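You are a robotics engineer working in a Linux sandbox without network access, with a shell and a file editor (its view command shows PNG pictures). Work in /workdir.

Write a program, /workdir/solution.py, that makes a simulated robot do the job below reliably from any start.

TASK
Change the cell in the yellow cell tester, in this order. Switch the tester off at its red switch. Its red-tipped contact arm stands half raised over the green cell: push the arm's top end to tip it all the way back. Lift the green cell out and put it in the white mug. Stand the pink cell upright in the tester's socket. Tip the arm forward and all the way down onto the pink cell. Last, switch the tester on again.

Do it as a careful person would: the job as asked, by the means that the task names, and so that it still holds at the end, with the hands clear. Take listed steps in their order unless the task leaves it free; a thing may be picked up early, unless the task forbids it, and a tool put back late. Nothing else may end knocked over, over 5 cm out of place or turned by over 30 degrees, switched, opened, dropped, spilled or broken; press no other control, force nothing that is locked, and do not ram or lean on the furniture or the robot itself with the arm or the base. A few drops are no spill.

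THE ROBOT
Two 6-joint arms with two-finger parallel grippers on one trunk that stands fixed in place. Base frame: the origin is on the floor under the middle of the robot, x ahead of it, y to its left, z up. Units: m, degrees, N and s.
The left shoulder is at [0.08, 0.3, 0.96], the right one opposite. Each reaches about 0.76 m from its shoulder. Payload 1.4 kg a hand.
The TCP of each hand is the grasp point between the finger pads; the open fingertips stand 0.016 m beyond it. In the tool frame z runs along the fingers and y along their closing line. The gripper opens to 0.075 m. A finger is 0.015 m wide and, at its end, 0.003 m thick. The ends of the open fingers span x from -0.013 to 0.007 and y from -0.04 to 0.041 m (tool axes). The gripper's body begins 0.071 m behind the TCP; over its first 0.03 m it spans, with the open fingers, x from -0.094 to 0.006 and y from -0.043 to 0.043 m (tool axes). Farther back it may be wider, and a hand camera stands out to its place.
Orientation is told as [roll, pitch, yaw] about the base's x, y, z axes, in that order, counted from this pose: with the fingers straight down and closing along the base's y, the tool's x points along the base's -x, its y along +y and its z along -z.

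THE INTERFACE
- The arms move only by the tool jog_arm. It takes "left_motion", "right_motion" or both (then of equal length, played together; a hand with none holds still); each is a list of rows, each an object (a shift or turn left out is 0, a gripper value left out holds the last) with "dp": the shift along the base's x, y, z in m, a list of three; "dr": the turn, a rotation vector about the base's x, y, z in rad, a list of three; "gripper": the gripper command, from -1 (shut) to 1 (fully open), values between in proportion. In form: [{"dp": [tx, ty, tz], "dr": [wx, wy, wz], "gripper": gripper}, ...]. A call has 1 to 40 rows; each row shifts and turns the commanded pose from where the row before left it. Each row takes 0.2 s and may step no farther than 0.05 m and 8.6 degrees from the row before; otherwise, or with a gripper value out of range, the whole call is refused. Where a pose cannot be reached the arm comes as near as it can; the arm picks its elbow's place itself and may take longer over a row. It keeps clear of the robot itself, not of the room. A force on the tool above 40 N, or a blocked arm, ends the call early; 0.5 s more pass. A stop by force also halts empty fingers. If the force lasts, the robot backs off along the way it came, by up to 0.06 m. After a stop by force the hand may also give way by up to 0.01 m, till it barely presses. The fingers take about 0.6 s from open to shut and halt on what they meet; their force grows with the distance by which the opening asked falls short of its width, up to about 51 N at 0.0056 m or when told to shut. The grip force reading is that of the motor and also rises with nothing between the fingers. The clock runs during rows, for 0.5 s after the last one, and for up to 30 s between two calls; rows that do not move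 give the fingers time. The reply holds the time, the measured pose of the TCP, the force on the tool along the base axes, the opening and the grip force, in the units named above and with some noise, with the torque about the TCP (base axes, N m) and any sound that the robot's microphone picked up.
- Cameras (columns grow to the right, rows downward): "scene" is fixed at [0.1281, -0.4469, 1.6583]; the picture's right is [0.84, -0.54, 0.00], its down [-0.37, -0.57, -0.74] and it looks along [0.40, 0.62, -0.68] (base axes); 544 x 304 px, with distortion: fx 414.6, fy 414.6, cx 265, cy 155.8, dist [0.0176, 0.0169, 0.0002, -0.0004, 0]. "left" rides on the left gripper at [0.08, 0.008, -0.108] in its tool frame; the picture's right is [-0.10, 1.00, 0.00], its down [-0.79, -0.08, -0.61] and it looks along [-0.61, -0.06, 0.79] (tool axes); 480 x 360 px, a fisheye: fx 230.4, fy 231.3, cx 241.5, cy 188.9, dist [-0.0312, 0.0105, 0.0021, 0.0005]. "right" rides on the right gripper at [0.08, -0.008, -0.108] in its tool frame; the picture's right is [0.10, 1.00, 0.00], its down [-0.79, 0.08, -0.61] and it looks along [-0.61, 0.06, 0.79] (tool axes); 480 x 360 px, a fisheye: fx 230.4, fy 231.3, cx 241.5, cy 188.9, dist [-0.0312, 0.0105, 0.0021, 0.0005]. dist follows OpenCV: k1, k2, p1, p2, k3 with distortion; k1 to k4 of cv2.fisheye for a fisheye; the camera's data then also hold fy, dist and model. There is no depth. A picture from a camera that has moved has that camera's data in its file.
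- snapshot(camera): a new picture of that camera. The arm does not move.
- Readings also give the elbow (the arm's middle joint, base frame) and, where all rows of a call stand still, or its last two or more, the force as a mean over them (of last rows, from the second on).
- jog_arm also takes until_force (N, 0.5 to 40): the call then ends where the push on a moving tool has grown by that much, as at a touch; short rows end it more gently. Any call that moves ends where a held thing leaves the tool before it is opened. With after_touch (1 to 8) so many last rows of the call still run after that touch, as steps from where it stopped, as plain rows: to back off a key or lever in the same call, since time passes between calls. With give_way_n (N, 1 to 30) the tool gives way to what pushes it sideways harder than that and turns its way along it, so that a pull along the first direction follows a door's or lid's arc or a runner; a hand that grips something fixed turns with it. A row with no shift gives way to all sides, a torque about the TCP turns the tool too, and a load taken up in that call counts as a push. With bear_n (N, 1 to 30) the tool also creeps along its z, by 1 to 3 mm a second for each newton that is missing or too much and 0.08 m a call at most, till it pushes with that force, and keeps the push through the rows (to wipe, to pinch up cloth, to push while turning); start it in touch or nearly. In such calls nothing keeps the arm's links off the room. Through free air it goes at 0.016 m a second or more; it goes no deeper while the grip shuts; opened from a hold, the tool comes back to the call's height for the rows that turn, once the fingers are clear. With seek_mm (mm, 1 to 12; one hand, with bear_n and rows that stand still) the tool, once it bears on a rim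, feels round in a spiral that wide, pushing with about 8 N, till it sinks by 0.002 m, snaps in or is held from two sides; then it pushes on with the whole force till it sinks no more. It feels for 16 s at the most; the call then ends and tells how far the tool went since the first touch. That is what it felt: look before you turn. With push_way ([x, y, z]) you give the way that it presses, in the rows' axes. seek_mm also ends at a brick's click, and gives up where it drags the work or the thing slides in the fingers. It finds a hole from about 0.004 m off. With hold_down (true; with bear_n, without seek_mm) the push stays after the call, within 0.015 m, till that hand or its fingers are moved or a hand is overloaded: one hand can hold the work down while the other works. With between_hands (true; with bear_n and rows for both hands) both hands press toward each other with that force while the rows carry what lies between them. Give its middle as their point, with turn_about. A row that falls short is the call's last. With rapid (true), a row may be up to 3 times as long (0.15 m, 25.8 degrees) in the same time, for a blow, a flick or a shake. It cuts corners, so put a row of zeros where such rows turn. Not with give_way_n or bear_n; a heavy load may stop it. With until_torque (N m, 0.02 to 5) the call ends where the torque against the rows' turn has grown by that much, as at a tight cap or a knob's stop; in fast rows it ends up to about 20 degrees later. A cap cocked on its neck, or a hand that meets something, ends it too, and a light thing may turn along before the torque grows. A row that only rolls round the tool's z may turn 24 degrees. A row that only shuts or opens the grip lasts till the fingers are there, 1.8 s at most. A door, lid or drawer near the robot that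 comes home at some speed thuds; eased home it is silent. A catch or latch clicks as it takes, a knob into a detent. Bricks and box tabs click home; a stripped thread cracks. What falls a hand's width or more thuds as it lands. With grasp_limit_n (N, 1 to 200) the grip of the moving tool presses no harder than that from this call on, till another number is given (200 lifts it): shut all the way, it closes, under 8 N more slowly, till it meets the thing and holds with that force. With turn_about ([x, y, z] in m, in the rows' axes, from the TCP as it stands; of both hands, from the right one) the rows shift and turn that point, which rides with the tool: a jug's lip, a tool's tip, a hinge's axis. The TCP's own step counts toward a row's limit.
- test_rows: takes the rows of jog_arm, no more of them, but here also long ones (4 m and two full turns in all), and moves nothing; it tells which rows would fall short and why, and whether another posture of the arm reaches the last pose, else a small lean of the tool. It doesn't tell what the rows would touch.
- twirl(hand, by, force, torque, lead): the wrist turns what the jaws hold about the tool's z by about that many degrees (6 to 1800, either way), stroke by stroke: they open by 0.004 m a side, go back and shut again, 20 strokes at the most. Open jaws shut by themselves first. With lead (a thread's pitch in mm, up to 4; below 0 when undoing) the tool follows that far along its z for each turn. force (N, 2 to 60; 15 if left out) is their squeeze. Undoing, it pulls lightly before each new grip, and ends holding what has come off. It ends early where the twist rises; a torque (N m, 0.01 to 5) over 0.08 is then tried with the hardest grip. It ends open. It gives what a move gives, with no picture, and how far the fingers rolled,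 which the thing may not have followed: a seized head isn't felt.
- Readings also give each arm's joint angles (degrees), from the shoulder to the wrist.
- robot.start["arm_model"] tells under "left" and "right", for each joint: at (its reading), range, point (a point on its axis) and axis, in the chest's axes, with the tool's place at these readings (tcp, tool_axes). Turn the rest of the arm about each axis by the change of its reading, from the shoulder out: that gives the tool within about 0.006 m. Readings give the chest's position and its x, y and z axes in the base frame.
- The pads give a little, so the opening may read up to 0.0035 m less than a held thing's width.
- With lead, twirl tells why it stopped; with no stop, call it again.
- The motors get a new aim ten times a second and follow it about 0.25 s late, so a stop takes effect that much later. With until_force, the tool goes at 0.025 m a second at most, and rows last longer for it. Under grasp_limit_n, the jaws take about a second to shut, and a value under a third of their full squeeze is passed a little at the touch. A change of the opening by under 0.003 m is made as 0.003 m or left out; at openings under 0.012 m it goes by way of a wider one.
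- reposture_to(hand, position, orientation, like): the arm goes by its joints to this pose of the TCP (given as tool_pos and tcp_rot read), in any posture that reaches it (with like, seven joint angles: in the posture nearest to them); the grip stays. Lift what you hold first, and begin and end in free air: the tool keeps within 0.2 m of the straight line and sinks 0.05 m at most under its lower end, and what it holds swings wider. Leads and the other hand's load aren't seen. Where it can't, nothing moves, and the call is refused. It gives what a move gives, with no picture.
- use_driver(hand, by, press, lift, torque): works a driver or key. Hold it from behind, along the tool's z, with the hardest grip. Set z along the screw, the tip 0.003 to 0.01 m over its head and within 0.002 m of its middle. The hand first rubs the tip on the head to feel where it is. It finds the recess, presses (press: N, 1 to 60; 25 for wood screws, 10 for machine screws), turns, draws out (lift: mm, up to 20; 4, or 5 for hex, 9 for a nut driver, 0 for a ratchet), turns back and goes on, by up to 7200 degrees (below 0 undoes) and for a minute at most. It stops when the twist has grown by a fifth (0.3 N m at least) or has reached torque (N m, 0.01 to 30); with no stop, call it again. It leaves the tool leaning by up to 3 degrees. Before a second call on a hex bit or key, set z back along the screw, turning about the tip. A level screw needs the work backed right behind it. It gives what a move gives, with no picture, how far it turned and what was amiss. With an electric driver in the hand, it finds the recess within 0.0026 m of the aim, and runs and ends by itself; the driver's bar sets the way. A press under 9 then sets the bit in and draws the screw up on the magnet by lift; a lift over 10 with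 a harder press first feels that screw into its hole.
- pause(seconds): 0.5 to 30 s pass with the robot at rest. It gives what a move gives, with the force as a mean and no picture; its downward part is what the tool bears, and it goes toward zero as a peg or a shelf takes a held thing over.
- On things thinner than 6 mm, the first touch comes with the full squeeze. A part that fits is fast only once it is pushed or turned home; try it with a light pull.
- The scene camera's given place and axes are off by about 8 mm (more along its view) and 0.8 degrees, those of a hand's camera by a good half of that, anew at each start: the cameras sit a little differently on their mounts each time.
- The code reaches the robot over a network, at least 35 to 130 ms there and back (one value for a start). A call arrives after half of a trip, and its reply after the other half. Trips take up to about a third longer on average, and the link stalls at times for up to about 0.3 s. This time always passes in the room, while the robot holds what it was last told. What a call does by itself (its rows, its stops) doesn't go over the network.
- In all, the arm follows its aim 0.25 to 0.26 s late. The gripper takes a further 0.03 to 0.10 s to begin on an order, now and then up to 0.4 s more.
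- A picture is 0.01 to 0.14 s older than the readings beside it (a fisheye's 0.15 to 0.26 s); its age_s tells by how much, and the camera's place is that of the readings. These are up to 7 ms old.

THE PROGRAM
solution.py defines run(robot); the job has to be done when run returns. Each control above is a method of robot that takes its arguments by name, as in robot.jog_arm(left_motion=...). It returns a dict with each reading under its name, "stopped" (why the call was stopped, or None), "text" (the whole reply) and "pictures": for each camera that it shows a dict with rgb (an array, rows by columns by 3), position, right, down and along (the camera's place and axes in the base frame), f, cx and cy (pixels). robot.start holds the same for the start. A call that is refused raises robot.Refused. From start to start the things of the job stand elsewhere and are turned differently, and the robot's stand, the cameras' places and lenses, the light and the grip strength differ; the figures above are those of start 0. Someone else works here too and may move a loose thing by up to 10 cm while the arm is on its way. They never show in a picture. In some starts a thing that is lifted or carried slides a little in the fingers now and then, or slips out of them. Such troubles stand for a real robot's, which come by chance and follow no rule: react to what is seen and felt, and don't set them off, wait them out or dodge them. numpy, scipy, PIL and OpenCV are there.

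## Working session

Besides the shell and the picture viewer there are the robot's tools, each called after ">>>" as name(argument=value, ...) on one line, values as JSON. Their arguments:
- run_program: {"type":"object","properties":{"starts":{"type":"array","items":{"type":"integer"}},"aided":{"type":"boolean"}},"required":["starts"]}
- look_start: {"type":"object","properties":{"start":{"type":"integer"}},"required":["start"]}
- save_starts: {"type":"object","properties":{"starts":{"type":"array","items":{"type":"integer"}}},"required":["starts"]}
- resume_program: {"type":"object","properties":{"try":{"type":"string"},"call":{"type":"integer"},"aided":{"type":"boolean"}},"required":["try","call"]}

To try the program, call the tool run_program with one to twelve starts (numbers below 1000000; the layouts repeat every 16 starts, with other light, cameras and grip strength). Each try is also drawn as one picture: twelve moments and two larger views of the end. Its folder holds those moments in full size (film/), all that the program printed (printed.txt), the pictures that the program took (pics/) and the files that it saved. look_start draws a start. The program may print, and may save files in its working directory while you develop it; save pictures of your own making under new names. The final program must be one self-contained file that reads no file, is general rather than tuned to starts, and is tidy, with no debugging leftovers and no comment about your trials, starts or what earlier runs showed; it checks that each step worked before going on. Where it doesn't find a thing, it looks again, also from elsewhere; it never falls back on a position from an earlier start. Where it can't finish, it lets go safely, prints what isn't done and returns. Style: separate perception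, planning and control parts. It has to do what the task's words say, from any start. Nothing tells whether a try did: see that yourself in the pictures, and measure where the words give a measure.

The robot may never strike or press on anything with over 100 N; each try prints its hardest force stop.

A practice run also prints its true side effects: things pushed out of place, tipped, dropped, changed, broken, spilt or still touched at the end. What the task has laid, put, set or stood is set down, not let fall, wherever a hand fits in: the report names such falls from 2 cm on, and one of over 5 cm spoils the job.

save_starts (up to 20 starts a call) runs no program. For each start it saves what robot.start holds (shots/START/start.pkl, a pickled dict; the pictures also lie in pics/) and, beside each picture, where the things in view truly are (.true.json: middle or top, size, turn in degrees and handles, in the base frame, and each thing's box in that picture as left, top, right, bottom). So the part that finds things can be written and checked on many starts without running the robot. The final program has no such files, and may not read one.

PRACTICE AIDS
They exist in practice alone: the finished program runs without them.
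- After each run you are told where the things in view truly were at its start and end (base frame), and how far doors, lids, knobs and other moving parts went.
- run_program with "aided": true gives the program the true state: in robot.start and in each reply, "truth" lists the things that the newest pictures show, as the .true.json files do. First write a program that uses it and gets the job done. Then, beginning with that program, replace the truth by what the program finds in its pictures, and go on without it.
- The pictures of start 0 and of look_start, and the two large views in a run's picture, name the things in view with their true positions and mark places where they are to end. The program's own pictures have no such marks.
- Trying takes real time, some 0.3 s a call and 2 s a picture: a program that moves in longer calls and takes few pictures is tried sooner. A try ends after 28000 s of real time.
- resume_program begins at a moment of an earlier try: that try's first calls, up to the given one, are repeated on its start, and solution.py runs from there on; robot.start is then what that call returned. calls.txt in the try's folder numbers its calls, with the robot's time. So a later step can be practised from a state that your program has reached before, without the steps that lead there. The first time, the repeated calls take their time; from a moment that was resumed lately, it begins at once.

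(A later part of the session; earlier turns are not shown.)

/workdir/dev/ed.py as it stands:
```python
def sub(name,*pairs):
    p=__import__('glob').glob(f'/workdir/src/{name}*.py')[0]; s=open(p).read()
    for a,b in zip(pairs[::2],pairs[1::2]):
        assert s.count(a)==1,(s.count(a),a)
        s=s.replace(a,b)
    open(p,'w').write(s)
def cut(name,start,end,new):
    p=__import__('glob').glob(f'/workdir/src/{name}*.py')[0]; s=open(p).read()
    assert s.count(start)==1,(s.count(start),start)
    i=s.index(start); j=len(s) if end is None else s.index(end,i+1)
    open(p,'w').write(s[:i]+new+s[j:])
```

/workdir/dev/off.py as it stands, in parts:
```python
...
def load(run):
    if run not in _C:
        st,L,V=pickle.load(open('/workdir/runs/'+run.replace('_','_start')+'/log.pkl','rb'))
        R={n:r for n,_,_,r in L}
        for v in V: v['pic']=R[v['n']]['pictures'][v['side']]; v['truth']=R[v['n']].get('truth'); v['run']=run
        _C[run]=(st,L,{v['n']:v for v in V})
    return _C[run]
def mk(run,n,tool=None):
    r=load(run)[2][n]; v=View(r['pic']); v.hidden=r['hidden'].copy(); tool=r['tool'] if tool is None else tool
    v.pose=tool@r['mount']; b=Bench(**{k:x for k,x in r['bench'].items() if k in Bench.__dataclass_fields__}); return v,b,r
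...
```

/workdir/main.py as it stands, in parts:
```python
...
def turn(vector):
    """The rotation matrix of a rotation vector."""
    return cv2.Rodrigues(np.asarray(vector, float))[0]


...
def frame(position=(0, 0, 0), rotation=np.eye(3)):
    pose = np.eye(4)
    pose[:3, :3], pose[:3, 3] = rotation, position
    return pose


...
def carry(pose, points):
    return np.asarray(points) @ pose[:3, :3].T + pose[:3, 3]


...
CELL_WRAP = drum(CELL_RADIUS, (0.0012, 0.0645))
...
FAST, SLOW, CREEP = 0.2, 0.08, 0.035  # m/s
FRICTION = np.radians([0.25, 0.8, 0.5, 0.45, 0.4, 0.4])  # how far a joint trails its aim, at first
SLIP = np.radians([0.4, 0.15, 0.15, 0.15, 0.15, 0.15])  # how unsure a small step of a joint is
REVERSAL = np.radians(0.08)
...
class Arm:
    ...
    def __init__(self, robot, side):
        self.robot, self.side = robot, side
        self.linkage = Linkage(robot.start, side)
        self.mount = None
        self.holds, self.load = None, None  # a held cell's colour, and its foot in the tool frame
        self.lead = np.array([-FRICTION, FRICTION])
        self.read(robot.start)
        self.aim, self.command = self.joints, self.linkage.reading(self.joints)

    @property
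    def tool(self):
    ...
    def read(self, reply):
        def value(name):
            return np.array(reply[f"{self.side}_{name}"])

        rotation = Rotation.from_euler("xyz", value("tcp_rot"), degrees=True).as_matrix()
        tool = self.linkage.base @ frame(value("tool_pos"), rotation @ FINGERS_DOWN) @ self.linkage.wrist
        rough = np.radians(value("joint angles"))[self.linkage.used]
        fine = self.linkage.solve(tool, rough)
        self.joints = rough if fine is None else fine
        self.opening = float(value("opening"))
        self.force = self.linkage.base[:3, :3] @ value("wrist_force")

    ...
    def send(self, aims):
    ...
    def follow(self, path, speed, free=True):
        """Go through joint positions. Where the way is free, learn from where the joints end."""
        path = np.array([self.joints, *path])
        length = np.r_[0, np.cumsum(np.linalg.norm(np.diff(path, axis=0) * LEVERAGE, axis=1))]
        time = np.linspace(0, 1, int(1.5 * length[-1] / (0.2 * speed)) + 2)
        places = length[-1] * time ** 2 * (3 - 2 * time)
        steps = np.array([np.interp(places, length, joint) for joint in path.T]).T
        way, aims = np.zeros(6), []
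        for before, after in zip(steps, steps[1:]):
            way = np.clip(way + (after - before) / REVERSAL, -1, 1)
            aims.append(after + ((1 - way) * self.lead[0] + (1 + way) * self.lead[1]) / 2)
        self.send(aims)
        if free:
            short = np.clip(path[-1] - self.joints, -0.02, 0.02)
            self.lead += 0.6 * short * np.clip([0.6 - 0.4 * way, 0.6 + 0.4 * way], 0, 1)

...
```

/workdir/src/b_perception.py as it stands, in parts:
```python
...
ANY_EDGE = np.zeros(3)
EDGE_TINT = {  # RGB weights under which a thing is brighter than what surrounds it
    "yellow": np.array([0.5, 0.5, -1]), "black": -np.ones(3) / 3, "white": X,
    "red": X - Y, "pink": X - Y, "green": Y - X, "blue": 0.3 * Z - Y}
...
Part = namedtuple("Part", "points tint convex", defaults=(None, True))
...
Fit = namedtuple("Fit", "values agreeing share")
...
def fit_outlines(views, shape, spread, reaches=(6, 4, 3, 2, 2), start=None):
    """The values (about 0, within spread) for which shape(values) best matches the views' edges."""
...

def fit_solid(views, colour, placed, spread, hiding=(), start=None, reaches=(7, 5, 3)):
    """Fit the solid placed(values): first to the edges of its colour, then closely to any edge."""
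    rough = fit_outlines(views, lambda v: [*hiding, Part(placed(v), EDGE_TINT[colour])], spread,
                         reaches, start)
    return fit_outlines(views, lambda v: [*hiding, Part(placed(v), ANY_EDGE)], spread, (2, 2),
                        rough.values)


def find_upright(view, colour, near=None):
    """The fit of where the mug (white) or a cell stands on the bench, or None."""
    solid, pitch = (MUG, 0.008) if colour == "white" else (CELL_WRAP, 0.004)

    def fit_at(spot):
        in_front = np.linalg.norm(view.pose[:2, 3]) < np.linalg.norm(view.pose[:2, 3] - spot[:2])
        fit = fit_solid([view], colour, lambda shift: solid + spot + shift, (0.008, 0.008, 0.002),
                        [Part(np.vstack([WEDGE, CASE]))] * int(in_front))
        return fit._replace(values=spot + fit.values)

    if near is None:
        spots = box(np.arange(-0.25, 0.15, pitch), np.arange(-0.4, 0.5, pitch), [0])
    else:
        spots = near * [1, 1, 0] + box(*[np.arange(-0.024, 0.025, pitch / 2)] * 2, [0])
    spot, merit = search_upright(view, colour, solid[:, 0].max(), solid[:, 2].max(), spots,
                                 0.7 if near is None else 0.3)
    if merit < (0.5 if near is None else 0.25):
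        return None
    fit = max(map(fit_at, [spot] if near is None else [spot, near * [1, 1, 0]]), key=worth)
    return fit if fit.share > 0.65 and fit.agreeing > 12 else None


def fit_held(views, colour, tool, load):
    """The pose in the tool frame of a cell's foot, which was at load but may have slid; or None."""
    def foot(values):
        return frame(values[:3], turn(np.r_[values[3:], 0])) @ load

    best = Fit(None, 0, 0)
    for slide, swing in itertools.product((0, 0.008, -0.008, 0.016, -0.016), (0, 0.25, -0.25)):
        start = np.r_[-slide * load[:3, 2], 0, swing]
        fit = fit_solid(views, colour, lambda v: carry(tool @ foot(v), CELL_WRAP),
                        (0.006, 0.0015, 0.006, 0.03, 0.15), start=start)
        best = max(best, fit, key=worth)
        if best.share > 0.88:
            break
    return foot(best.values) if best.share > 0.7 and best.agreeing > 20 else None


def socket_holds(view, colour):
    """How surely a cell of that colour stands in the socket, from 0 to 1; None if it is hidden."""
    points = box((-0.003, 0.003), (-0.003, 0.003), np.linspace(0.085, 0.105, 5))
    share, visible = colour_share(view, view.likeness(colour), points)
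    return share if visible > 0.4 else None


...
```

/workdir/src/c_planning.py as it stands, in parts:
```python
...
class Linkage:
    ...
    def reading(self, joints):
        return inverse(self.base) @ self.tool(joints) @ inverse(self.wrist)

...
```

```bash
cd /workdir && for f in wrap.py ed.py summ.py tr.sh pv.py off.py t12.py t14.py build.py; do echo "=== $f"; cat dev/$f; done; ls runs
```

```text
=== wrap.py


# ===== development recorder =====
import pickle as _pk, time as _tm, traceback as _tb
np.set_printoptions(precision=1, suppress=True, linewidth=200)
_LOG = []; _F = None; _N = [0]; _T = [None]; _RIG = [None]
def _say(*a):
    print(f"[{_N[0]}]", *a, file=_F, flush=True)
def _truth():
    t = _T[0]
    if not t: return ""
    o = []
    for th in t:
        n = th["name"]
        if n.startswith("cell tester") and "now" in th: o.append(f"{n.split()[-1]}={th['now']}")
        elif n in ("lithium cell", "blank mug"): o.append(n.split()[-1][0] + ",".join(f"{1e3*c:.0f}" for c in th["centre"]) + (f"/{th['tilt']}" if th.get("tilt") else ""))
    return " ".join(o)
class _Robot:
    def __init__(s, r): s._r = r; s.start = r.start; s.Refused = r.Refused; _T[0] = r.start.get("truth")
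    def __getattr__(s, n):
        f = getattr(s._r, n)
        def g(**k):
            _N[0] += 1; t0 = _tm.time(); r = f(**k); r["real"] = _tm.time() - t0; _LOG.append((_N[0], n, k, r))
            if "truth" in r and n == "snapshot": _T[0] = r["truth"]
            if r.get("stopped"): _say("STOPPED", r["stopped"])
            for key in r:
                if "sound" in key or "heard" in key or "micro" in key: _say("SOUND", key, r[key])
            return r
        return g
def _ps(T):
    z = T[:3, 2]
    return f"{T[:3,3]*1e3} h{np.degrees(np.arctan2(z[1], z[0])):.0f} p{np.degrees(np.arccos(-z[2])):.0f}"
def _hook(owner, name, after):
    f = owner[name] if isinstance(owner, dict) else getattr(owner, name)
    def g(*a, **k):
        n0 = _N[0]; r = f(*a, **k)
        try: after(r, n0, *a, **k)
        except Exception: _say("hook", name, _tb.format_exc()[-300:])
        return r
    if isinstance(owner, dict): owner[name] = g
    else: setattr(owner, name, g)
def _gap(goal, arm, point=np.zeros(3)):
    g = pose_gap(goal @ frame(point), arm.tool @ frame(point)); return f"gap {g[:3]*1e3} {np.degrees(np.linalg.norm(g[3:])):.1f} F{arm.force}"
_G = globals(); _FIT = [None]; _VIEWS = []
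_hook(_G, "fit_hand", lambda r, n0, v, tool, *a, **k: _FIT.__setitem__(0, (r, tool)))
def _looked(r, n0, rig, arm):
    f, tool = _FIT[0]; g = pose_gap(f.values, tool); _RIG[0] = rig
    _say("look", arm.side[0], f.agreeing, f"{f.share:.2f}", g[:3] * 1e3, f"{np.degrees(np.linalg.norm(g[3:])):.1f}", "|", _truth())
    _VIEWS.append(dict(n=_N[0], side=arm.side, tool=arm.tool, mount=arm.mount, opening=arm.opening, load=arm.load, bench=copy.deepcopy(vars(rig.bench)), hidden=r.hidden.copy(), base=arm.linkage.base.copy(), reading=arm.linkage.reading(arm.joints)))
_hook(Rig, "look", _looked)
_hook(_G, "fit_mount", lambda r, n0, v, told: _say("mount", r[1], (inverse(told) @ r[0])[:3, 3] * 1e3))
_hook(_G, "search_tester", lambda r, n0, v, tool, *a: _say("search", r and (r.agreeing, round(r.share, 2), str((tool[:3, 3] - r.values[:3, 3]) * 1e3))))
_hook(Rig, "travel", lambda r, n0, rig, arm, goal, *a, **k: _say("travel", arm.side[0], _ps(goal), _gap(goal, arm)))
_hook(Arm, "slide", lambda r, n0, arm, poses, *a, **k: _say("slide", arm.side[0], _ps(poses[-1]), _gap(poses[-1], arm)))
_hook(Arm, "settle", lambda r, n0, arm, goal, tol, point=np.zeros(3): _say("settle", _N[0] - n0, _gap(goal, arm, point)))
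_hook(Arm, "press", lambda r, n0, arm, goal, way, *a, **k: _say("press", _N[0] - n0, _gap(goal, arm), f"along {pose_gap(goal, arm.tool)[:3] @ way * 1e3:.1f}"))
_hook(Arm, "grip", lambda r, n0, arm, o, *a, **k: _say("grip", arm.side[0], o, arm.opening))
_hook(Rig, "measure", lambda r, n0, rig, name, *a: _say("measure", name, r and round(r, 1)))
_hook(_G, "find_upright", lambda r, n0, v, c, *a, **k: _say("find", c, r and f"{r.values*1e3} {r.agreeing} {r.share:.2f}"))
_hook(_G, "fit_cell", lambda r, n0, v, c, foot, *a, **k: _say("cell", c, None if r is None else f"{r[:3,3]*1e3} tilt {np.degrees(r[:2,2])} moved {(r-foot)[:3,3]*1e3}"))
_hook(_G, "display_is_lit", lambda r, n0, v: _say("lit", r))
_hook(Setback, "__init__", lambda r, n0, s, *a: _say("SETBACK", *a))
def _named(name, step):
    def g(rig): _say("=====", name); return step(rig)
    return name, g
STEPS[:] = [_named(*s) for s in STEPS]
_run = run
def run(robot):
    global _F
    _F = open("trace.txt", "w"); t = _tm.time()
    try: _run(_Robot(robot))
    except Exception: _say(_tb.format_exc()); print(_tb.format_exc()[-500:])
    _say("end", _tm.strftime("%H:%M:%S"), round(_tm.time() - t), "s real", round(_tm.process_time()), "cpu")
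    _pk.dump((robot.start, _LOG, _VIEWS), open("log.pkl", "wb"))
=== ed.py
def sub(name,*pairs):
    p=__import__('glob').glob(f'/workdir/src/{name}*.py')[0]; s=open(p).read()
    for a,b in zip(pairs[::2],pairs[1::2]):
        assert s.count(a)==1,(s.count(a),a)
        s=s.replace(a,b)
    open(p,'w').write(s)
def cut(name,start,end,new):
    p=__import__('glob').glob(f'/workdir/src/{name}*.py')[0]; s=open(p).read()
    assert s.count(start)==1,(s.count(start),start)
    i=s.index(start); j=len(s) if end is None else s.index(end,i+1)
    open(p,'w').write(s[:i]+new+s[j:])
=== summ.py
import sys,glob,re
for d in sorted(sum([glob.glob(f'/workdir/runs/{a}*') for a in sys.argv[1:]],[])):
    try: L=open(d+'/trace.txt').read().splitlines()
    except Exception: print(d,'no trace'); continue
    looks=[l for l in L if ' look ' in l]; sh=[float(l.split()[4]) for l in looks]
    print('##',d.split('/')[-1],L[-1],'looks',len(looks),'minshare',min(sh,default=0),'|',looks[-1].split('|')[1] if looks else '')
    for l in L:
        if re.search('SETBACK|STOPPED|Error|thud|hook|Not done',l): print('   ',l[:200])
=== tr.sh
#!/bin/bash
# run from to [width] [exclude]
awk -v a=$2 -v b=$3 '{n=substr($1,2)+0} n>=a&&n<=b' /workdir/runs/${1/_/_start}/trace.txt | grep -v "${5:-zzzz}" | sed 's/switch=/s/; s/arm=/a/; s/  */ /g; s/\[ /[/g; s/ \]/]/g' | cut -c1-${4:-140}; echo
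=== pv.py
import sys,glob,cv2,os
sys.path.insert(0,'/workdir/dev'); from mont import mont
if os.path.exists('/workdir/my/m.png'): os.remove('/workdir/my/m.png')
ims=[]
for a in sys.argv[3:]:
    if ':' in a or '_' in a:
        run='/workdir/runs/'+a.replace('_','_start')
        calls=[int(l.split()[0]) for l in open(run+'/calls.txt') if 'snapshot' in l]
        files=dict(zip(calls,[f for f in sorted(glob.glob(run+'/pics/*.png')) if '/000_' not in f])); tag=a; continue
    f=files[int(a)]; im=cv2.imread(f)
    if 'scene' not in f: im=im[::-1,::-1].copy()
    cv2.putText(im,tag+' '+a+f[f.rfind('_'):-4],(5,15),0,.5,(0,255,255),1); ims.append(im)
mont(ims,int(sys.argv[1]),'/workdir/my/m.png',float(sys.argv[2]))
=== off.py
import pickle,sys,glob,time
sys.path.insert(0,'/workdir/dev'); from mont import mont
exec(open('/workdir/main.py').read())
np.set_printoptions(precision=1,suppress=True,linewidth=170)
_C={}
def load(run):
    if run not in _C:
        st,L,V=pickle.load(open('/workdir/runs/'+run.replace('_','_start')+'/log.pkl','rb'))
        R={n:r for n,_,_,r in L}
        for v in V: v['pic']=R[v['n']]['pictures'][v['side']]; v['truth']=R[v['n']].get('truth'); v['run']=run
        _C[run]=(st,L,{v['n']:v for v in V})
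    return _C[run]
def mk(run,n,tool=None):
    r=load(run)[2][n]; v=View(r['pic']); v.hidden=r['hidden'].copy(); tool=r['tool'] if tool is None else tool
    v.pose=tool@r['mount']; b=Bench(**{k:x for k,x in r['bench'].items() if k in Bench.__dataclass_fields__}); return v,b,r
def draw(v,r,parts,reach=2,S=2,label=''):
    im=cv2.resize(r['pic']['rgb'][:,:,::-1],None,fx=S,fy=S,interpolation=cv2.INTER_CUBIC)
    e=Edges(v,parts,reach); px=e._pixels(parts); m=e.misfit(parts)
    for p,w,d in zip(px,e.weight,m):
        cv2.circle(im,tuple(np.round((p+.5)*S-.5).astype(int)),2,(255,128,0) if w==0 else (0,255,0) if abs(d)<1 else (0,0,255),-1)
    im=im[::-1,::-1].copy(); cv2.putText(im,f"{r['run']} {r['n']} {label}",(5,25),0,.8,(0,255,255),2); return im
def show(ims,cols,scale): mont(ims,cols,'/workdir/my/m.png',scale)
=== t12.py
exec(open('/workdir/dev/off.py').read())
rng=np.random.default_rng(0)
runs=sys.argv[1:]
def things(r):
    T=r['truth']; s=[t for t in T if t['name']=='cell tester socket']
    if not s: return None
    o=np.array(s[0]['top'])-[0,0,.05]; Rz=turn(Z*np.radians(s[0]['yaw']+90))
    return [(t['name'],(np.array(t['centre'])-o)@Rz) for t in T if t['name'] in('lithium cell','blank mug')]
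for run in runs:
    V=load(run)[2]; out=[];bad=[];cell=[]
    for n in V:
        if run=='007_7' and n>128: break
        r=V[n]; tool=nudged(r['tool'],np.r_[rng.normal(0,.004,3),rng.normal(0,.012,3)]); v,b,r=mk(run,n,tool)
        if r['load'] is not None: v=v.behind([Part(carry(tool@r['load'],CELL))])
        f=track_tester(v,tool,b)
        if f is None: bad.append(f'{n}:None'); continue
        d=np.linalg.norm((f.values-r['tool'])[:3,3])*1e3
        if d>2.5 or f.share<.8: bad.append(f'{n}:{d:.1f}/{f.share:.2f}/{f.agreeing}')
        v,b,r=mk(run,n,f.values); th=things(r)
        if th is None: continue
        if r['load'] is not None:
            col='pink' if 'pink' not in b.cells else 'green'
            l0=frame(rng.normal(0,.004)*r['load'][:3,2],turn(Y*rng.normal(0,.1)))@r['load']
            l=fit_held([v],col,f.values,l0)
            if l is None: cell.append(f'{n}:None')
            else:
                c=carry(f.values@l,Z*.033); e=min((c-p for _,p in th),key=np.linalg.norm); cell.append(f'{n}:{e*1e3}')
    print(run,'tester',*bad); print('  held',*cell)
=== t14.py
exec(open('/workdir/dev/off.py').read())
for run in sys.argv[1:]:
    st,L,V=load(run)
    for side in('left','right'):
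        K=Linkage(st,side); rows=[];y=[]; prev=None; s=np.zeros(6); q=K.rest
        for n,name,k,r in L:
            if name=='jog_arm' and side+'_motion' in k:
                q1=np.radians(r[side+'_joint angles'])[K.used]; s=np.clip(s+(q1-q)/np.radians(.15),-1,1); q=q1
            if n in V and V[n]['side']==side and n<100:
                v=V[n]; K.base=frame(rotation=v['base'][:3,:3]); T,J=K.forward(q); rd=K.base@v['reading']
                e=(v['tool']-rd)[:3,3]; near=np.linalg.norm(v['tool'][:3,3])<.2
                if prev and near and prev[3] and np.linalg.norm(rd[:3,3]-prev[2])<.06: rows.append(J[:3]*(s-prev[1])); y.append(e-prev[0])
                prev=(e,s.copy(),rd[:3,3],near)
        if len(rows)>3:
            A=np.vstack(rows);y=np.concatenate(y); b=np.linalg.solve(A.T@A+.02*np.eye(6),A.T@y)
            print(run,side,len(rows),np.round(np.degrees(b)*100),'rms',round(y.std()*1e3,2),round((y-A@b).std()*1e3,2))
=== build.py
import sys,glob
src=''.join(open(f).read() for f in sorted(glob.glob('/workdir/src/*.py')))
open('/workdir/main.py','w').write(src)
if len(sys.argv)>1 and sys.argv[1]=='final': open('/workdir/solution.py','w').write(src)
else: open('/workdir/solution.py','w').write(src+open('/workdir/dev/wrap.py').read())
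002_start0
003_start0
003_start1
005_start2
005_start3
006_start0
007_start1
007_start10
007_start2
007_start7
```

View /workdir/start0/pics/000_scene.png

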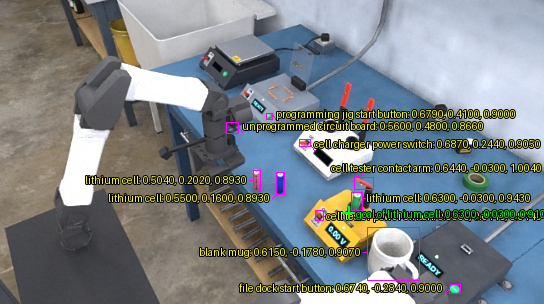

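```bash
cd /workdir && ls runs/007_start1 | head -20 && cat runs/007_start1/printed.txt | head -40 && bash dev/tr.sh 007_1 0 400 150 | head -170
```

```text
calls.txt
film
film.png
log.pkl
pics
printed.txt
solution.py
trace.txt
[2] mount True [-0.3 -1.5 1.2]
[2] search (130, 0.87, '[632.5 -33.1 855.1]')
[4] mount True [-2.1 0.4 -0.8]
[4] search (127, 0.88, '[630.8 -27.2 866.1]')
[5] look l 133 0.89 [0.4 -0.3 0.6] 0.3 | s44.0 a44.9 c630,-30,943 m615,-178,907 c598,102,893 c550,160,893
[6] look r 134 0.91 [1.1 0.5 0.8] 0.5 | s44.0 a44.9 c630,-30,943 m615,-178,907 c598,102,893 c550,160,893
[6] find white None
[6] find white [-14.3 -128.6 -0.9] 58 0.97
[6] find pink [-31.7 132.3 -0.2] 24 1.00
[6] find pink [-25.5 141.3 0.2] 13 0.81
[6] find blue [-80.6 190.5 0.5] 21 0.78
[6] find blue None
[6] measure contact 46.6
[6] ===== switch the tester off
[7] grip l 0 0.0
[8] travel l [-100.5 51.9 113.6] h-15 p45 gap [-1.4 0.3 1.1] 0.4 F[-0.1 -0.9 1.1]
[9] look l 243 0.91 [-2.2 -2.4 -3.6] 0.3 | s44.0 a44.9 c630,-30,943 m615,-178,907 c598,102,893 c550,160,893
[10] slide l [-69.7 43.6 81.7] h-15 p45 gap [0.8 -0.5 1.5] 0.2 F[-6. 2.4 -1.2]
[11] look l 265 0.89 [-0.3 -3.5 1.1] 0.4 | s44.0 a44.9 c630,-30,943 m615,-178,907 c598,102,893 c550,160,893
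[12] settle 1 gap [0.4 0.6 0.2] 1.0 F[3. -2.4 1.1]
[13] look l 266 0.90 [0.6 0.7 -0.3] 0.1 | s44.0 a44.9 c630,-30,943 m615,-178,907 c598,102,893 c550,160,893
[14] SOUND heard click
[14] slide l [-87.4 43.6 64.1] h-15 p45 gap [-1.6 0.3 -1.1] 0.1 F[4.9 -2.9 1.2]
[15] press 1 gap [-2. 0.6 -1.7] 0.7 F[5.3 -2.8 1.8] along 2.6
[16] slide l [-113. 51.4 100.7] h-15 p46 gap [1.3 -1.4 4.6] 0.7 F[3.5 -2. -0.9]
[17] look l 233 0.95 [1.1 1.8 0.] 0.2 | s-0.0 a44.8 c630,-30,943 m615,-178,907 c598,102,893 c550,160,893
[18] look r 137 0.91 [1.1 0.2 1.1] 0.4 | s-0.0 a44.8 c630,-30,943 m615,-178,907 c598,102,893 c550,160,893
[18] measure lever 25.9
[18] lit False
[18] lit False
[18] ===== tip the contact arm back
[19] travel l [-191.8 278.6 227.] h-19 p40 gap [0.9 -0.3 1.3] 0.4 F[1.6 -1.3 0.5]
[20] grip r 0 0.0
[21] travel r [-71.7 -12.2 166.7] h12 p75 gap [-0.5 1.1 4.7] 0.8 F[-0.9 -1.8 1.5]
[22] look r 246 0.94 [3.8 -2.4 -4.6] 2.3 | s-0.0 a44.8 c630,-30,943 m615,-178,907 c598,102,893 c550,160,893
[22] measure contact 45.3
[23] slide r [-29.8 -3. 153.9] h12 p75 gap [0. -0.2 -1.6] 0.5 F[-4. -2.2 -0.8]
[24] look r 269 0.97 [-0.8 2.9 -0.6] 0.1 | s-0.0 a44.8 c630,-30,943 m615,-178,907 c598,102,893 c550,160,893
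[25] settle 1 gap [1.3 0.3 1.] 1.1 F[-0.5 0.1 -1.]
[26] look r 261 0.98 [0.2 -0.1 -0.2] 0.1 | s-0.0 a44.8 c630,-30,943 m615,-178,907 c598,102,893 c550,160,893
[28] slide r [28.2 -3. 182.1] h12 p75 gap [-0.2 -0.5 -1.2] 0.4 F[-5.6 -2.8 -1.2]
[28] press 0 gap [0.8 -0.5 -1.3] 0.4 F[-5.6 -2.8 -1.2] along 1.0
[29] slide r [-19.9 -12. 195.9] h13 p75 gap [-0.1 0.7 3.5] 0.5 F[5. 2. 1.4]
[30] look r 117 0.84 [0.5 -3.1 -1.3] 0.4 | s-0.0 a100.0 c630,-30,943 m615,-178,907 c598,102,893 c550,160,893
[31] look l 130 0.87 [-0.6 1.4 0.9] 0.1 | s-0.0 a100.0 c630,-30,943 m615,-178,907 c598,102,893 c550,160,893
[31] measure contact 100.0
[31] ===== put the green cell in the mug
[32] grip r 0.046 0.0462
[33] travel r [-36.7 -3.9 131.8] h6 p55 gap [0.2 -0.9 -1.] 0.2 F[-4.2 -2.8 -1.4]
[34] look r 356 0.97 [-1.5 -1.3 2.7] 0.7 | s-0.0 a100.0 c630,-30,943 m615,-178,907 c598,102,893 c550,160,893
[35] slide r [0. 0. 106.] h6 p55 gap [0.8 -0. -1.5] 0.4 F[-5.9 -3.1 -1.8]
[36] look r 414 0.97 [-1.7 2.8 -0.3] 0.2 | s-0.0 a100.0 c630,-30,943 m615,-178,907 c598,102,893 c550,160,893
[38] settle 2 gap [0. 0. 0.6] 1.5 F[1. 0. 0.]
[39] look r 418 0.96 [0.6 -0.6 -0.5] 0.2 | s-0.0 a100.0 c630,-30,943 m615,-178,907 c598,102,893 c550,160,893
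[40] grip r 0 0.0173
[41] slide r [2.5 -0.6 151.8] h5 p57 gap [0.1 0.5 4.2] 0.5 F[-2.3 -0.9 -0.6]
[42] look r 213 0.97 [0.3 1. -0.2] 0.3 | s-0.0 a100.0 c630,-31,984 m615,-178,907 c598,102,893 c550,160,893
[42] cell green [-1.4 -0.6 91.6] tilt [-0.5 0.] moved [-1.1 -0.5 1.]
[43] travel r [-35.8 -126.8 176.6] h15 p45 gap [0.8 1. 3.2] 0.7 F[4.4 3. 1.]
[44] look r 246 0.88 [-2.1 1.3 1.9] 1.4 | s-0.0 a100.0 c583,-157,1013/12 m615,-178,907 c598,102,893 c550,160,893
[44] cell green [-55.3 -128.8 121.8] tilt [11.3 1.1] moved [-1.5 -0.8 0.3]
[44] find white [-14.9 -128.9 -0.9] 70 0.97
[45] slide r [-5. -126.7 163.4] h15 p45 gap [0.3 -0. -1.] 0.3 F[-6.9 -1. -2.4]
[46] look r 224 0.85 [-0.3 0.1 0.7] 0.2 | s-0.0 a100.0 c617,-158,1003/12 m615,-178,907 c598,102,893 c550,160,893
[46] cell green [-21.8 -129.8 111.7] tilt [10.5 1.9] moved [-0.1 0.1 0.1]
[46] find white [-15.3 -129. -1.] 72 0.99
[47] slide r [-8.6 -127.2 85.7] h15 p35 gap [-0.8 -1.2 -0.9] 0.6 F[-6.1 -1.6 -2.1]
[47] settle 0 gap [-0.8 -1.2 -0.9] 0.6 F[-6.1 -1.6 -2.1]
[48] slide r [-8.6 -127.2 70.7] h15 p35 gap [-0.2 0.6 1.5] 0.2 F[6.2 1.8 0.4]
[48] press 0 gap [-0.2 0.6 1.5] 0.2 F[6.2 1.8 0.4] along -1.5
[49] grip r 0.0219 0.0223
[50] slide r [-8.6 -127.2 130.7] h15 p45 gap [-1.8 -0.6 -1.2] 0.4 F[7.5 1.9 1.7]
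[50] ===== stand the pink cell in the socket
[51] travel r [-189.8 -220.2 216.4] h23 p36 gap [1.3 0. -1.8] 0.7 F[3. 1. 1.5]
[52] grip l 0.046 0.0458
[53] travel l [-68.4 145.6 74.3] h-20 p60 gap [0.8 0.1 -0.] 0.6 F[0.3 1.1 0.9]
[54] look l 193 0.96 [0.1 -0.2 0.1] 0.3 | s-0.0 a100.0 c613,-160,873/90 m615,-178,907 c598,102,893 c550,160,893
[54] find pink [-35.4 133.8 1.2] 60 0.98
[55] slide l [-35.4 133.8 53.2] h-20 p60 gap [0.2 -1.3 -1.1] 0.2 F[-4.2 0.6 0.3]
[56] look l 184 0.95 [-1.1 -2.3 -0.8] 0.2 | s-0.0 a100.0 c613,-160,873/90 m615,-178,907 c598,102,893 c550,160,893
[56] find pink [-36.6 134.4 1.1] 55 0.72
[57] grip l 0 0.0175
[58] slide l [-35.5 131.6 84.2] h-21 p60 gap [0.9 -0.7 4.7] 0.8 F[-0.5 -0. -4.2]
[59] travel l [0.6 -2.9 152.1] h-30 p60 gap [-0.2 -0.1 2.9] 0.6 F[-6. 4.1 -1.7]
[60] travel r [-119.3 -82. 213.4] h38 p45 gap [-3.1 0. -1.7] 0.7 F[-1.6 -1.8 -0.9]
[61] look r 204 0.95 [1.1 -3.2 1.3] 0.6 | s-0.0 a100.0 c613,-160,873/90 m615,-178,907 c633,-33,987/1 c550,160,893
[62] look l 216 0.92 [1. 1.1 -1.1] 0.4 | s-0.0 a100.0 c613,-160,873/90 m615,-178,907 c633,-33,987/1 c550,160,893
[63] look r 211 0.94 [0.3 -0.5 -0.1] 0.2 | s-0.0 a100.0 c613,-160,873/90 m615,-178,907 c633,-33,987/1 c550,160,893
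[63] cell pink [3.6 -2.7 93.7] tilt [-1.2 0.5] moved [2.9 -4. -1.4]
[64] slide l [-0.7 0.6 133.5] h-30 p59 gap [0.5 -0.7 3.1] 0.4 F[7.6 -5. 1.2]
[65] look l 275 0.93 [-0.9 -1.6 -1.] 0.1 | s-0.0 a100.0 c613,-160,873/90 m615,-178,907 c629,-31,968/2 c550,160,893
[66] look r 208 0.95 [-0. -0. 0.] 0.0 | s-0.0 a100.0 c613,-160,873/90 m615,-178,907 c629,-31,968/2 c550,160,893
[66] cell pink [-1.5 -1. 75.1] tilt [0.9 0.2] moved [0.2 -0.3 0.2]
[73] settle 7 gap [-0.1 0.1 -0.2] 1.2 F[-5.3 4.4 -2.4]
[74] look l 253 0.94 [0.1 0.8 0.9] 0.2 | s-0.0 a100.0 c613,-160,873/90 m615,-178,907 c630,-30,973/2 c550,160,893
[75] look r 205 0.94 [0.1 0. -0.1] 0.1 | s-0.0 a100.0 c613,-160,873/90 m615,-178,907 c630,-30,973/2 c550,160,893
[75] cell pink [0.4 0.5 79.9] tilt [-0.1 -1.2] moved [0.1 -0.2 -0.1]
[76] slide l [-1.5 1.1 103.4] h-30 p59 gap [-0.4 0.5 -2.] 0.2 F[7.4 -4.5 0.7]
[77] press 1 gap [-0.5 0.4 -1.9] 0.2 F[5.9 -3.9 0.5] along 1.9
[78] look l 338 0.95 [-0.6 -1.7 -0.5] 0.2 | s-0.0 a100.0 c613,-160,873/90 m615,-178,907 c630,-32,943/1 c550,160,893
[79] grip l 0.046 0.0462
[80] slide l [-35.5 17.6 127.4] h-30 p59 gap [-2.5 1.6 -4.1] 0.7 F[6. -2.5 1.4]
[81] look l 312 0.84 [0.4 0.9 0.4] 0.1 | s-0.0 a100.0 c613,-160,873/90 m615,-178,907 c629,-31,943 c550,160,893
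[81] ===== lower the contact arm onto the pink cell
[82] travel l [-193.5 277.1 225.9] h-19 p39 gap [-1.8 0.5 -3.8] 1.4 F[2.3 -0.5 1.5]
[83] grip r 0.036 0.0363
[84] travel r [-1.3 0. 194.3] h0 p70 gap [-0.6 -0.3 -1.9] 0.3 F[-3.5 -3.2 -1.5]
[85] look r 114 0.91 [4.7 1.3 -3.2] 3.0 | s-0.0 a100.0 c613,-160,873/90 m615,-178,907 c629,-31,943 c550,160,893
[86] slide r [41. 0. 178.9] h0 p70 gap [-1.1 0.1 -2.5] 0.5 F[-7.2 -2.4 -2.6]
[87] look r 127 0.94 [-0.5 2.6 -1.4] 0.7 | s-0.0 a100.0 c613,-160,873/90 m615,-178,907 c629,-31,943 c550,160,893
[90] settle 3 gap [-0.2 -0.2 0.3] 1.5 F[1.2 0.7 0.8]
[91] look r 137 0.94 [0. -0.4 -0.3] 0.1 | s-0.0 a100.0 c613,-160,873/90 m615,-178,907 c629,-31,943 c550,160,893
[92] grip r 0 0.0159
[94] slide r [-14.6 0. 155.8] h0 p70 gap [-2.7 -2.3 -6.6] 1.4 F[5.5 3.5 1.]
[95] slide r [-11.9 2.3 162.4] h0 p71 gap [-0.4 0.5 0.2] 0.1 F[-0.6 -0.5 0.1]
[96] grip r 0.036 0.0361
[97] slide r [-53.8 1.3 176.7] h0 p71 gap [-0. 0.8 2.] 0.4 F[3.5 1.4 0.3]
[98] look r 192 0.90 [0.6 -0.7 0.3] 1.5 | s-0.0 a50.6 c613,-160,873/90 m615,-178,907 c629,-31,943 c550,160,893
[99] look l 122 0.82 [1.2 3. 1.6] 0.3 | s-0.0 a50.6 c613,-160,873/90 m615,-178,907 c629,-31,943 c550,160,893
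[99] measure contact 49.7
[100] grip r 0 0.0
[101] travel r [-29.9 -11.5 202.4] h12 p65 gap [0.7 -0.2 1.9] 0.3 F[-4.7 -2.8 -1.5]
[102] look r 151 0.96 [-3.1 2. 1.4] 1.3 | s-0.0 a50.6 c613,-160,873/90 m615,-178,907 c629,-31,943 c550,160,893
[102] measure contact 49.8
[103] slide r [10.1 -2.8 183.4] h12 p65 gap [-0.1 0.1 -0.3] 0.5 F[-6.6 -2.9 -2.4]
[104] look r 130 0.80 [-0.1 -0.1 -0.3] 0.7 | s-0.0 a50.6 c613,-160,873/90 m615,-178,907 c629,-31,943 c550,160,893
[105] SOUND heard click
[106] slide r [-27.1 -2.8 137.8] h12 p65 gap [-0.9 0.7 -1.7] 0.4 F[5.7 3.1 0.4]
[107] press 1 gap [-0.6 0.2 -2.5] 0.6 F[2.7 1.2 0.9] along 2.5
[108] slide r [-66.5 -11.5 164.] h12 p66 gap [-0.9 -0.2 1.6] 0.2 F[4.7 1.9 0.]
[109] look r 226 0.86 [1.3 -4. -0.3] 1.0 | s-0.0 a0.3 c613,-160,873/90 m615,-178,907 c629,-31,943 c550,160,893
[110] look l 121 0.84 [0.6 1.1 0.5] 0.2 | s-0.0 a0.3 c613,-160,873/90 m615,-178,907 c629,-31,943 c550,160,893
[110] measure contact 1.4
[110] ===== switch the tester on
[111] travel r [-185.6 -223.3 213.8] h21 p36 gap [1.2 2. -2.6] 0.4 F[1.4 0.1 -0.4]
[112] grip l 0 0.0
[113] travel l [-144.7 54.1 67.7] h-15 p55 gap [0.5 0.7 -0.9] 0.2 F[0.3 0.6 2.]
[114] look l 266 0.94 [1.5 0.9 0.3] 1.3 | s-0.0 a0.3 c613,-160,873/90 m615,-178,907 c629,-31,943 c550,160,893
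[115] slide l [-109. 44.6 41.9] h-15 p55 gap [0.8 -0.4 0.8] 0.2 F[-3.7 1.6 0.6]
[116] look l 283 0.91 [-1.1 -1.9 -0.5] 0.3 | s-0.0 a0.3 c613,-160,873/90 m615,-178,907 c629,-31,943 c550,160,893
[117] slide l [-91.7 44.6 59.2] h-15 p55 gap [9. 0.6 11.1] 2.7 F[-7. 3. -0.4]
[119] SOUND heard click
[119] press 2 gap [0.7 1.8 0.7] 0.6 F[-4. 1.2 0.1] along 1.0
[120] slide l [-131.6 52.7 80.7] h-15 p55 gap [-0.4 -0.7 -1.4] 0.2 F[3.8 -1.9 -0.3]
[121] look l 278 0.93 [0.3 1.1 0.1] 0.6 | s44.0 a0.3 c613,-160,873/90 m615,-178,907 c629,-31,943 c550,160,893
[122] look r 142 0.89 [-2.6 3.2 4.4] 2.3 | s44.0 a0.3 c613,-160,873/90 m615,-178,907 c629,-31,943 c550,160,893
[122] measure lever 66.6
[122] lit True
[122] lit True
[123] travel l [-190.9 281.2 228.] h-21 p40 gap [-0. 0.6 -3.2] 0.3 F[-1.1 -0.9 -2.8]
[123] end 13:25:33 572 s real 13 cpu
```

```bash
cd /workdir && cat > /tmp/e1.py <<'EOF'
import sys; sys.path.insert(0,'/workdir/dev')
from ed import *
# ---- control: backlash
sub('d_','''FRICTION = np.radians([0.25, 0.8, 0.5, 0.45, 0.4, 0.4])  # how far a joint trails its aim, at first
''','''FRICTION = np.radians([0.38, 0.8, 0.5, 0.45, 0.4, 0.4])  # how far a joint trails its aim, at first
BACKLASH = np.radians([0.14, 0.02, 0.02, 0.02, 0.02, 0.02])  # how far it trails its motor
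''',
'''        self.lead = np.array([-FRICTION, FRICTION])
        self.read(robot.start)
        self.aim, self.command = self.joints, self.linkage.reading(self.joints)
''','''        self.lead = np.array([-FRICTION, FRICTION])
        self.joints = self.linkage.rest
        self.read(robot.start)
        self.aim, self.command = self.motors, self.linkage.reading(self.motors)
''',
'''        self.joints = rough if fine is None else fine
''','''        self.motors = rough if fine is None else fine
        self.joints = np.clip(self.joints, self.motors - BACKLASH, self.motors + BACKLASH)
''',
'''                self.aim, self.command = self.joints, self.linkage.reading(self.joints)
                raise''','''                self.aim, self.command = self.motors, self.linkage.reading(self.motors)
                raise''',
'''            way = np.clip(way + (after - before) / REVERSAL, -1, 1)
''','''            way = np.clip(way + (after - before) / REVERSAL, -1, 1)
            turning = np.where((after - before) * (before - turning) < 0, before, turning)
''',
'''        way, aims = np.zeros(6), []
''','''        way, turning, aims = np.zeros(6), self.joints, []
''',
'''        self.send(aims)
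        if free:''','''        self.joints = turning  # a joint takes up its backlash from where it last turns back
        self.send(aims)
        if free:''')

# ---- perception: held cell
cut('b_','def fit_solid(','def find_upright(','''def fit_solid(views, colour, placed, spread, hiding=(), start=None, reaches=(7, 5, 3)):
    """Fit the solid placed(values): first to the edges of its colour, then closely to any edge."""
    rough = fit_outlines(views, lambda v: [*hiding, Part(placed(v), EDGE_TINT[colour])], spread,
                         reaches, start)
    fine = fit_outlines(views, lambda v: [*hiding, Part(placed(v), ANY_EDGE)], spread, (1.5, 1.5),
                        rough.values)
    return Fit(fine.values, (rough.agreeing + fine.agreeing) // 2, (rough.share + fine.share) / 2)


''')
cut('b_','def fit_held(','def socket_holds(','''def fit_held(views, colour, tool, load, hiding=()):
    """The pose in the tool frame of a cell's foot, which was at load but may have slid; or None."""
    def foot(values):
        return frame(values[:3], turn(np.r_[values[3:], 0])) @ load

    best = Fit(None, 0, 0)
    for swing, slide in itertools.product((0, 0.2, -0.2, 0.4, -0.4), (0, 0.006, -0.006, 0.012, -0.012)):
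        start = np.r_[-slide * load[:3, 2], 0, swing]
        fit = fit_solid(views, colour, lambda v: carry(tool @ foot(v), CELL_WRAP),
                        (0.006, 0.0015, 0.006, 0.03, 0.15), hiding, start)
        best = max(best, fit, key=worth)
        if best.share > 0.88:
            break
    return foot(best.values) if best.share > 0.65 and best.agreeing > 20 else None


''')
EOF
python3 /tmp/e1.py && python3 dev/build.py && cat > dev/t15.py <<'EOF'
exec(open('/workdir/dev/off.py').read())
rng=np.random.default_rng(0)
def things(r):
    T=r['truth']; s=[t for t in T if t['name']=='cell tester socket']
    if not s: return None
    o=np.array(s[0]['top'])-[0,0,.05]; Rz=turn(Z*np.radians(s[0]['yaw']+90))
    return [(t['name'],(np.array(t['centre'])-o)@Rz) for t in T if t['name'] in('lithium cell','blank mug')]
for run in sys.argv[1:]:
    V=load(run)[2]; cell=[]; up=[]
    for n in V:
        v,b,r=mk(run,n); th=things(r)
        if th is None: continue
        if r['load'] is not None:
            col='pink' if 'pink' not in b.cells else 'green'
            if (r['tool']@r['load'])[2,3]<.07 and col=='pink' and np.hypot(*r['tool'][:2,3])<.03: continue
            l0=frame(rng.normal(0,.004)*r['load'][:3,2],turn(Y*rng.normal(0,.1)))@r['load']
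            l=fit_held([v],col,r['tool'],l0)
            if l is None: cell.append(f'{n}:None')
            else:
                c=carry(r['tool']@l,Z*.033); e=min((c-p for _,p in th),key=np.linalg.norm); cell.append(f'{n}:{e*1e3}')
        if n<=6:
            for col in('white','pink','blue'):
                f=find_upright(v,col)
                if f is None: up.append(f'{n}{col[0]}:None')
                else:
                    e=min(((f.values-p)[:2] for nm,p in th if (nm=='blank mug')==(col=='white')),key=np.linalg.norm); up.append(f'{n}{col[0]}:{e*1e3}/{f.agreeing}/{f.share:.2f}')
    print(run,'held',*cell); print('   ',*up)
EOF
python3 dev/t15.py 007_1 007_2 007_7 007_10
```

```text
007_1 held 42:[-0.5  0.4  0.3] 44:[-0.  -0.9  0.4] 46:[-0.9 -0.5  0.2] 62:[-1.1  1.7 -0. ] 65:[-4.5  3.2  1.9] 74:[-0.3  0.6  0.2]
    5w:None 5p:[-0.1  0.7]/22/0.94 5b:[0.  0.5]/22/0.83 6w:[ 0.4 19.2]/58/0.97 6p:[5.8 7.9]/13/0.81 6b:[1.5 3. ]/18/0.95
007_2 held 42:[-0.7  0.3  1. ] 46:[ 0.2 -0.7 -1. ] 47:[ 0.8 -0.6 -1.6] 49:[0.7 0.2 0.5] 51:[ 0.4 -0.6  0.6] 68:[-0.4 -0.8  0.4] 71:[ 0.1 -0.5  0.9] 77:[-1.4 -0.4  0.6] 81:[-0.5 -0.5  1.2]
    5w:None 5p:[ 1.1 -1.2]/23/0.88 5b:[0.2 0.1]/23/0.85 6w:[-0.2 18.4]/57/0.95 6p:[1.  2.2]/21/0.91 6b:[17.  35.6]/13/0.75
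007_7 held 48:[ 0.2 -0.6  0.8] 50:[-0.5 -0.9  0.3] 54:[-2.7  0.9  1. ] 55:[-1.7  0.2  1.7] 57:[-1.1 -0.9  0.7] 59:[-1.2 -0.6  0.3] 81:[-1.2  1.6  0.4] 84:[-1.4  1.4  1.1] 91:[-0.2  0.4  0.9] 94:[-1.5  0.6  1.4]
    5w:None 5p:[0.1 0.1]/20/0.80 5b:[-0.4  0.1]/23/0.87 6w:[-1.  17.2]/51/0.92 6p:[-1.8 -0.7]/15/0.91 6b:[-2.3 -1.1]/16/0.92
007_10 held 39:[-4.2  0.8 18.9] 43:[ 1.9 -0.4  7.1] 44:None 46:[ 2.1 -0.2  6.2] 47:None 49:None 50:[2.7 0.  4.9]
    5w:None 5p:[-0.5  0.3]/26/0.93 5b:[ 0.5 -0. ]/24/0.91 6w:[ 3.5 19.8]/40/0.88 6p:None 6b:[-2.  -1.3]/15/0.91
```

```bash
cd /workdir && bash dev/tr.sh 007_7 44 70 160; grep -n "mug" runs/007_start7/printed.txt | head; python3 - <<'EOF'
import pickle
st,L,V=pickle.load(open('/workdir/runs/007_start7/log.pkl','rb'))
for n,name,k,r in L:
    if 44<=n<=62:
        m=[t for t in r.get('truth',[]) if t['name']=='blank mug']
        print(n,name,round(r['time'],1),m and (m[0]['centre'],m[0].get('yaw')))
EOF
```

```text
[44] settle 7 gap [0.8 -0.9 -1.] 1.4 F[-1.8 -1.5 0.2]
[45] look r 354 0.83 [0.6 -0.4 -0.2] 0.1 | s-0.0 a100.0 c630,20,943 m615,-128,907 c578,143,893 c550,210,893
[46] grip r 0 0.0173
[47] slide r [-0.1 0.6 151.7] h8 p66 gap [0.3 1.3 14.3] 1.4 F[5.7 4.4 -0.1]
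[48] look r 251 0.98 [-1. -0. -1.4] 0.3 | s-0.0 a100.0 c628,19,972/2 m615,-128,907 c578,143,893 c550,210,893
[48] cell green [-3.3 -2.3 79.9] tilt [1.5 1.6] moved [-0.6 -0.2 0.6]
[49] travel r [-42.2 -129.9 177.7] h17 p55 gap [0.4 1.2 4.8] 0.8 F[4.4 2.2 1.]
[50] look r 204 0.83 [5. -0.6 2.2] 1.3 | s-0.0 a100.0 c588,-113,1012/11 m611,-123,907 c578,143,893 c550,210,893
[50] cell green [-48.1 -136.2 120.] tilt [9.4 4.1] moved [0.5 0.1 -0.4]
[50] find white None
[50] SETBACK the mug is not where it was
[51] slide r [-37.6 -131.7 245.2] h17 p55 gap [0.7 0.3 -2.7] 0.1 F[-6.2 -1.9 -3.3]
[52] look l 138 0.90 [-3. 0.6 -0.1] 0.9 | s-0.0 a100.0 c586,-115,1083/11 m611,-123,907 c578,143,893 c550,210,893
[53] travel r [-201.3 -261.6 233.2] h22 p41 gap [1.8 0.5 -2.3] 0.2 F[3.3 0.8 1.7]
[54] look r 119 0.85 [2.4 -3.2 0.5] 1.4 | s-0.0 a100.0 c422,-248,1074/25 m611,-123,907 c578,143,893 c550,210,893
[54] find white None
[54] find white [-17.2 -125.4 1.] 41 0.73
[54] find pink [-51.2 122.3 -0.1] 22 0.88
[54] find pink [-46.4 132.3 -0.1] 14 0.82
[54] find blue [-80.9 190. 0.3] 24 0.86
[54] find blue [-80.9 187.7 0.1] 16 0.84
[54] measure contact 99.6
[54] ===== put the green cell in the mug
[55] look r 115 0.83 [0.9 -0.6 0.6] 0.2 | s-0.0 a100.0 c422,-248,1074/25 m611,-123,907 c578,143,893 c550,210,893
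[55] cell green [-223.6 -269.7 186.] tilt [23.3 3.4] moved [-0.2 0.1 0.4]
[56] travel r [-42. -123.5 177.6] h19 p55 gap [0.7 0.7 -5.4] 0.3 F[-5.6 -2.3 -1.7]
[57] look r 212 0.85 [-3.5 1.3 -0.6] 1.2 | s-0.0 a100.0 c579,-104,1019/11 m611,-123,907 c578,143,893 c550,210,893
[57] cell green [-56.8 -125.8 127.2] tilt [9.1 2.1] moved [0.7 0.1 -0.4]
[57] find white [-16.4 -125. 0.5] 60 0.95
[58] slide r [-11.1 -123.1 164.7] h19 p55 gap [1.6 -0.2 1.] 0.7 F[-6.8 -1.5 -2.6]
[59] look r 198 0.81 [-0.8 2.2 -0.6] 0.1 | s-0.0 a100.0 c612,-102,1000/12 m611,-123,907 c578,143,893 c550,210,893
[59] cell green [-24.1 -123.7 107.9] tilt [8.9 2.1] moved [0.3 0.2 0.]
[59] find white [-16.3 -125.1 0.1] 68 0.93
[60] slide r [-5.9 -121.6 90.9] h19 p45 gap [-1.1 -1.1 -2.5] 0.3 F[-5.4 -1.3 -1.2]
[60] settle 0 gap [-1.1 -1.1 -2.5] 0.3 F[-5.4 -1.3 -1.2]
[61] slide r [-5.9 -121.6 75.9] h19 p45 gap [-1.5 -0.3 -4.5] 0.6 F[-0.2 0.4 -1.]
[62] press 1 gap [-1.1 0.1 -1.5] 0.5 F[3.4 0.1 1.1] along 1.5
[63] grip r 0.0219 0.0224
[64] slide r [-5.9 -121.6 135.9] h19 p55 gap [-3. -1.3 0.4] 0.3 F[3.5 1.8 -0.2]
[64] ===== stand the pink cell in the socket
[65] travel r [-202.2 -261.9 233.1] h22 p41 gap [-2.1 0.2 -2.7] 1.2 F[2.7 0.1 2.3]
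[66] grip l 0.046 0.0455
[67] travel l [-86.4 133.3 77.7] h-17 p55 gap [-1.7 1.4 -1.1] 0.1 F[-0.3 1. 2.2]
[68] look l 182 0.91 [3.6 -1.2 1.8] 0.7 | s-0.0 a100.0 c625,-102,897/32 m611,-123,907 c578,143,893 c550,210,893
[68] find pink [-52.1 123.2 0.3] 58 1.00
[69] slide l [-52.1 123.2 52.3] h-17 p55 gap [-2.4 -0.1 -1.5] 0.7 F[-9.8 1.4 -0.2]
[70] look l 166 0.87 [-2.1 -1.9 -0.8] 0.4 | s-0.0 a100.0 c625,-102,897/32 m611,-123,907 c578,143,893 c550,210,893
[70] find pink [-54.2 124. 0.9] 72 0.97

44 jog_arm 81.5 ([0.615, -0.128, 0.907], 0.0)Traceback (most recent call last):
  File "<stdin>", line 6, in <module>
KeyError: 'time'
```

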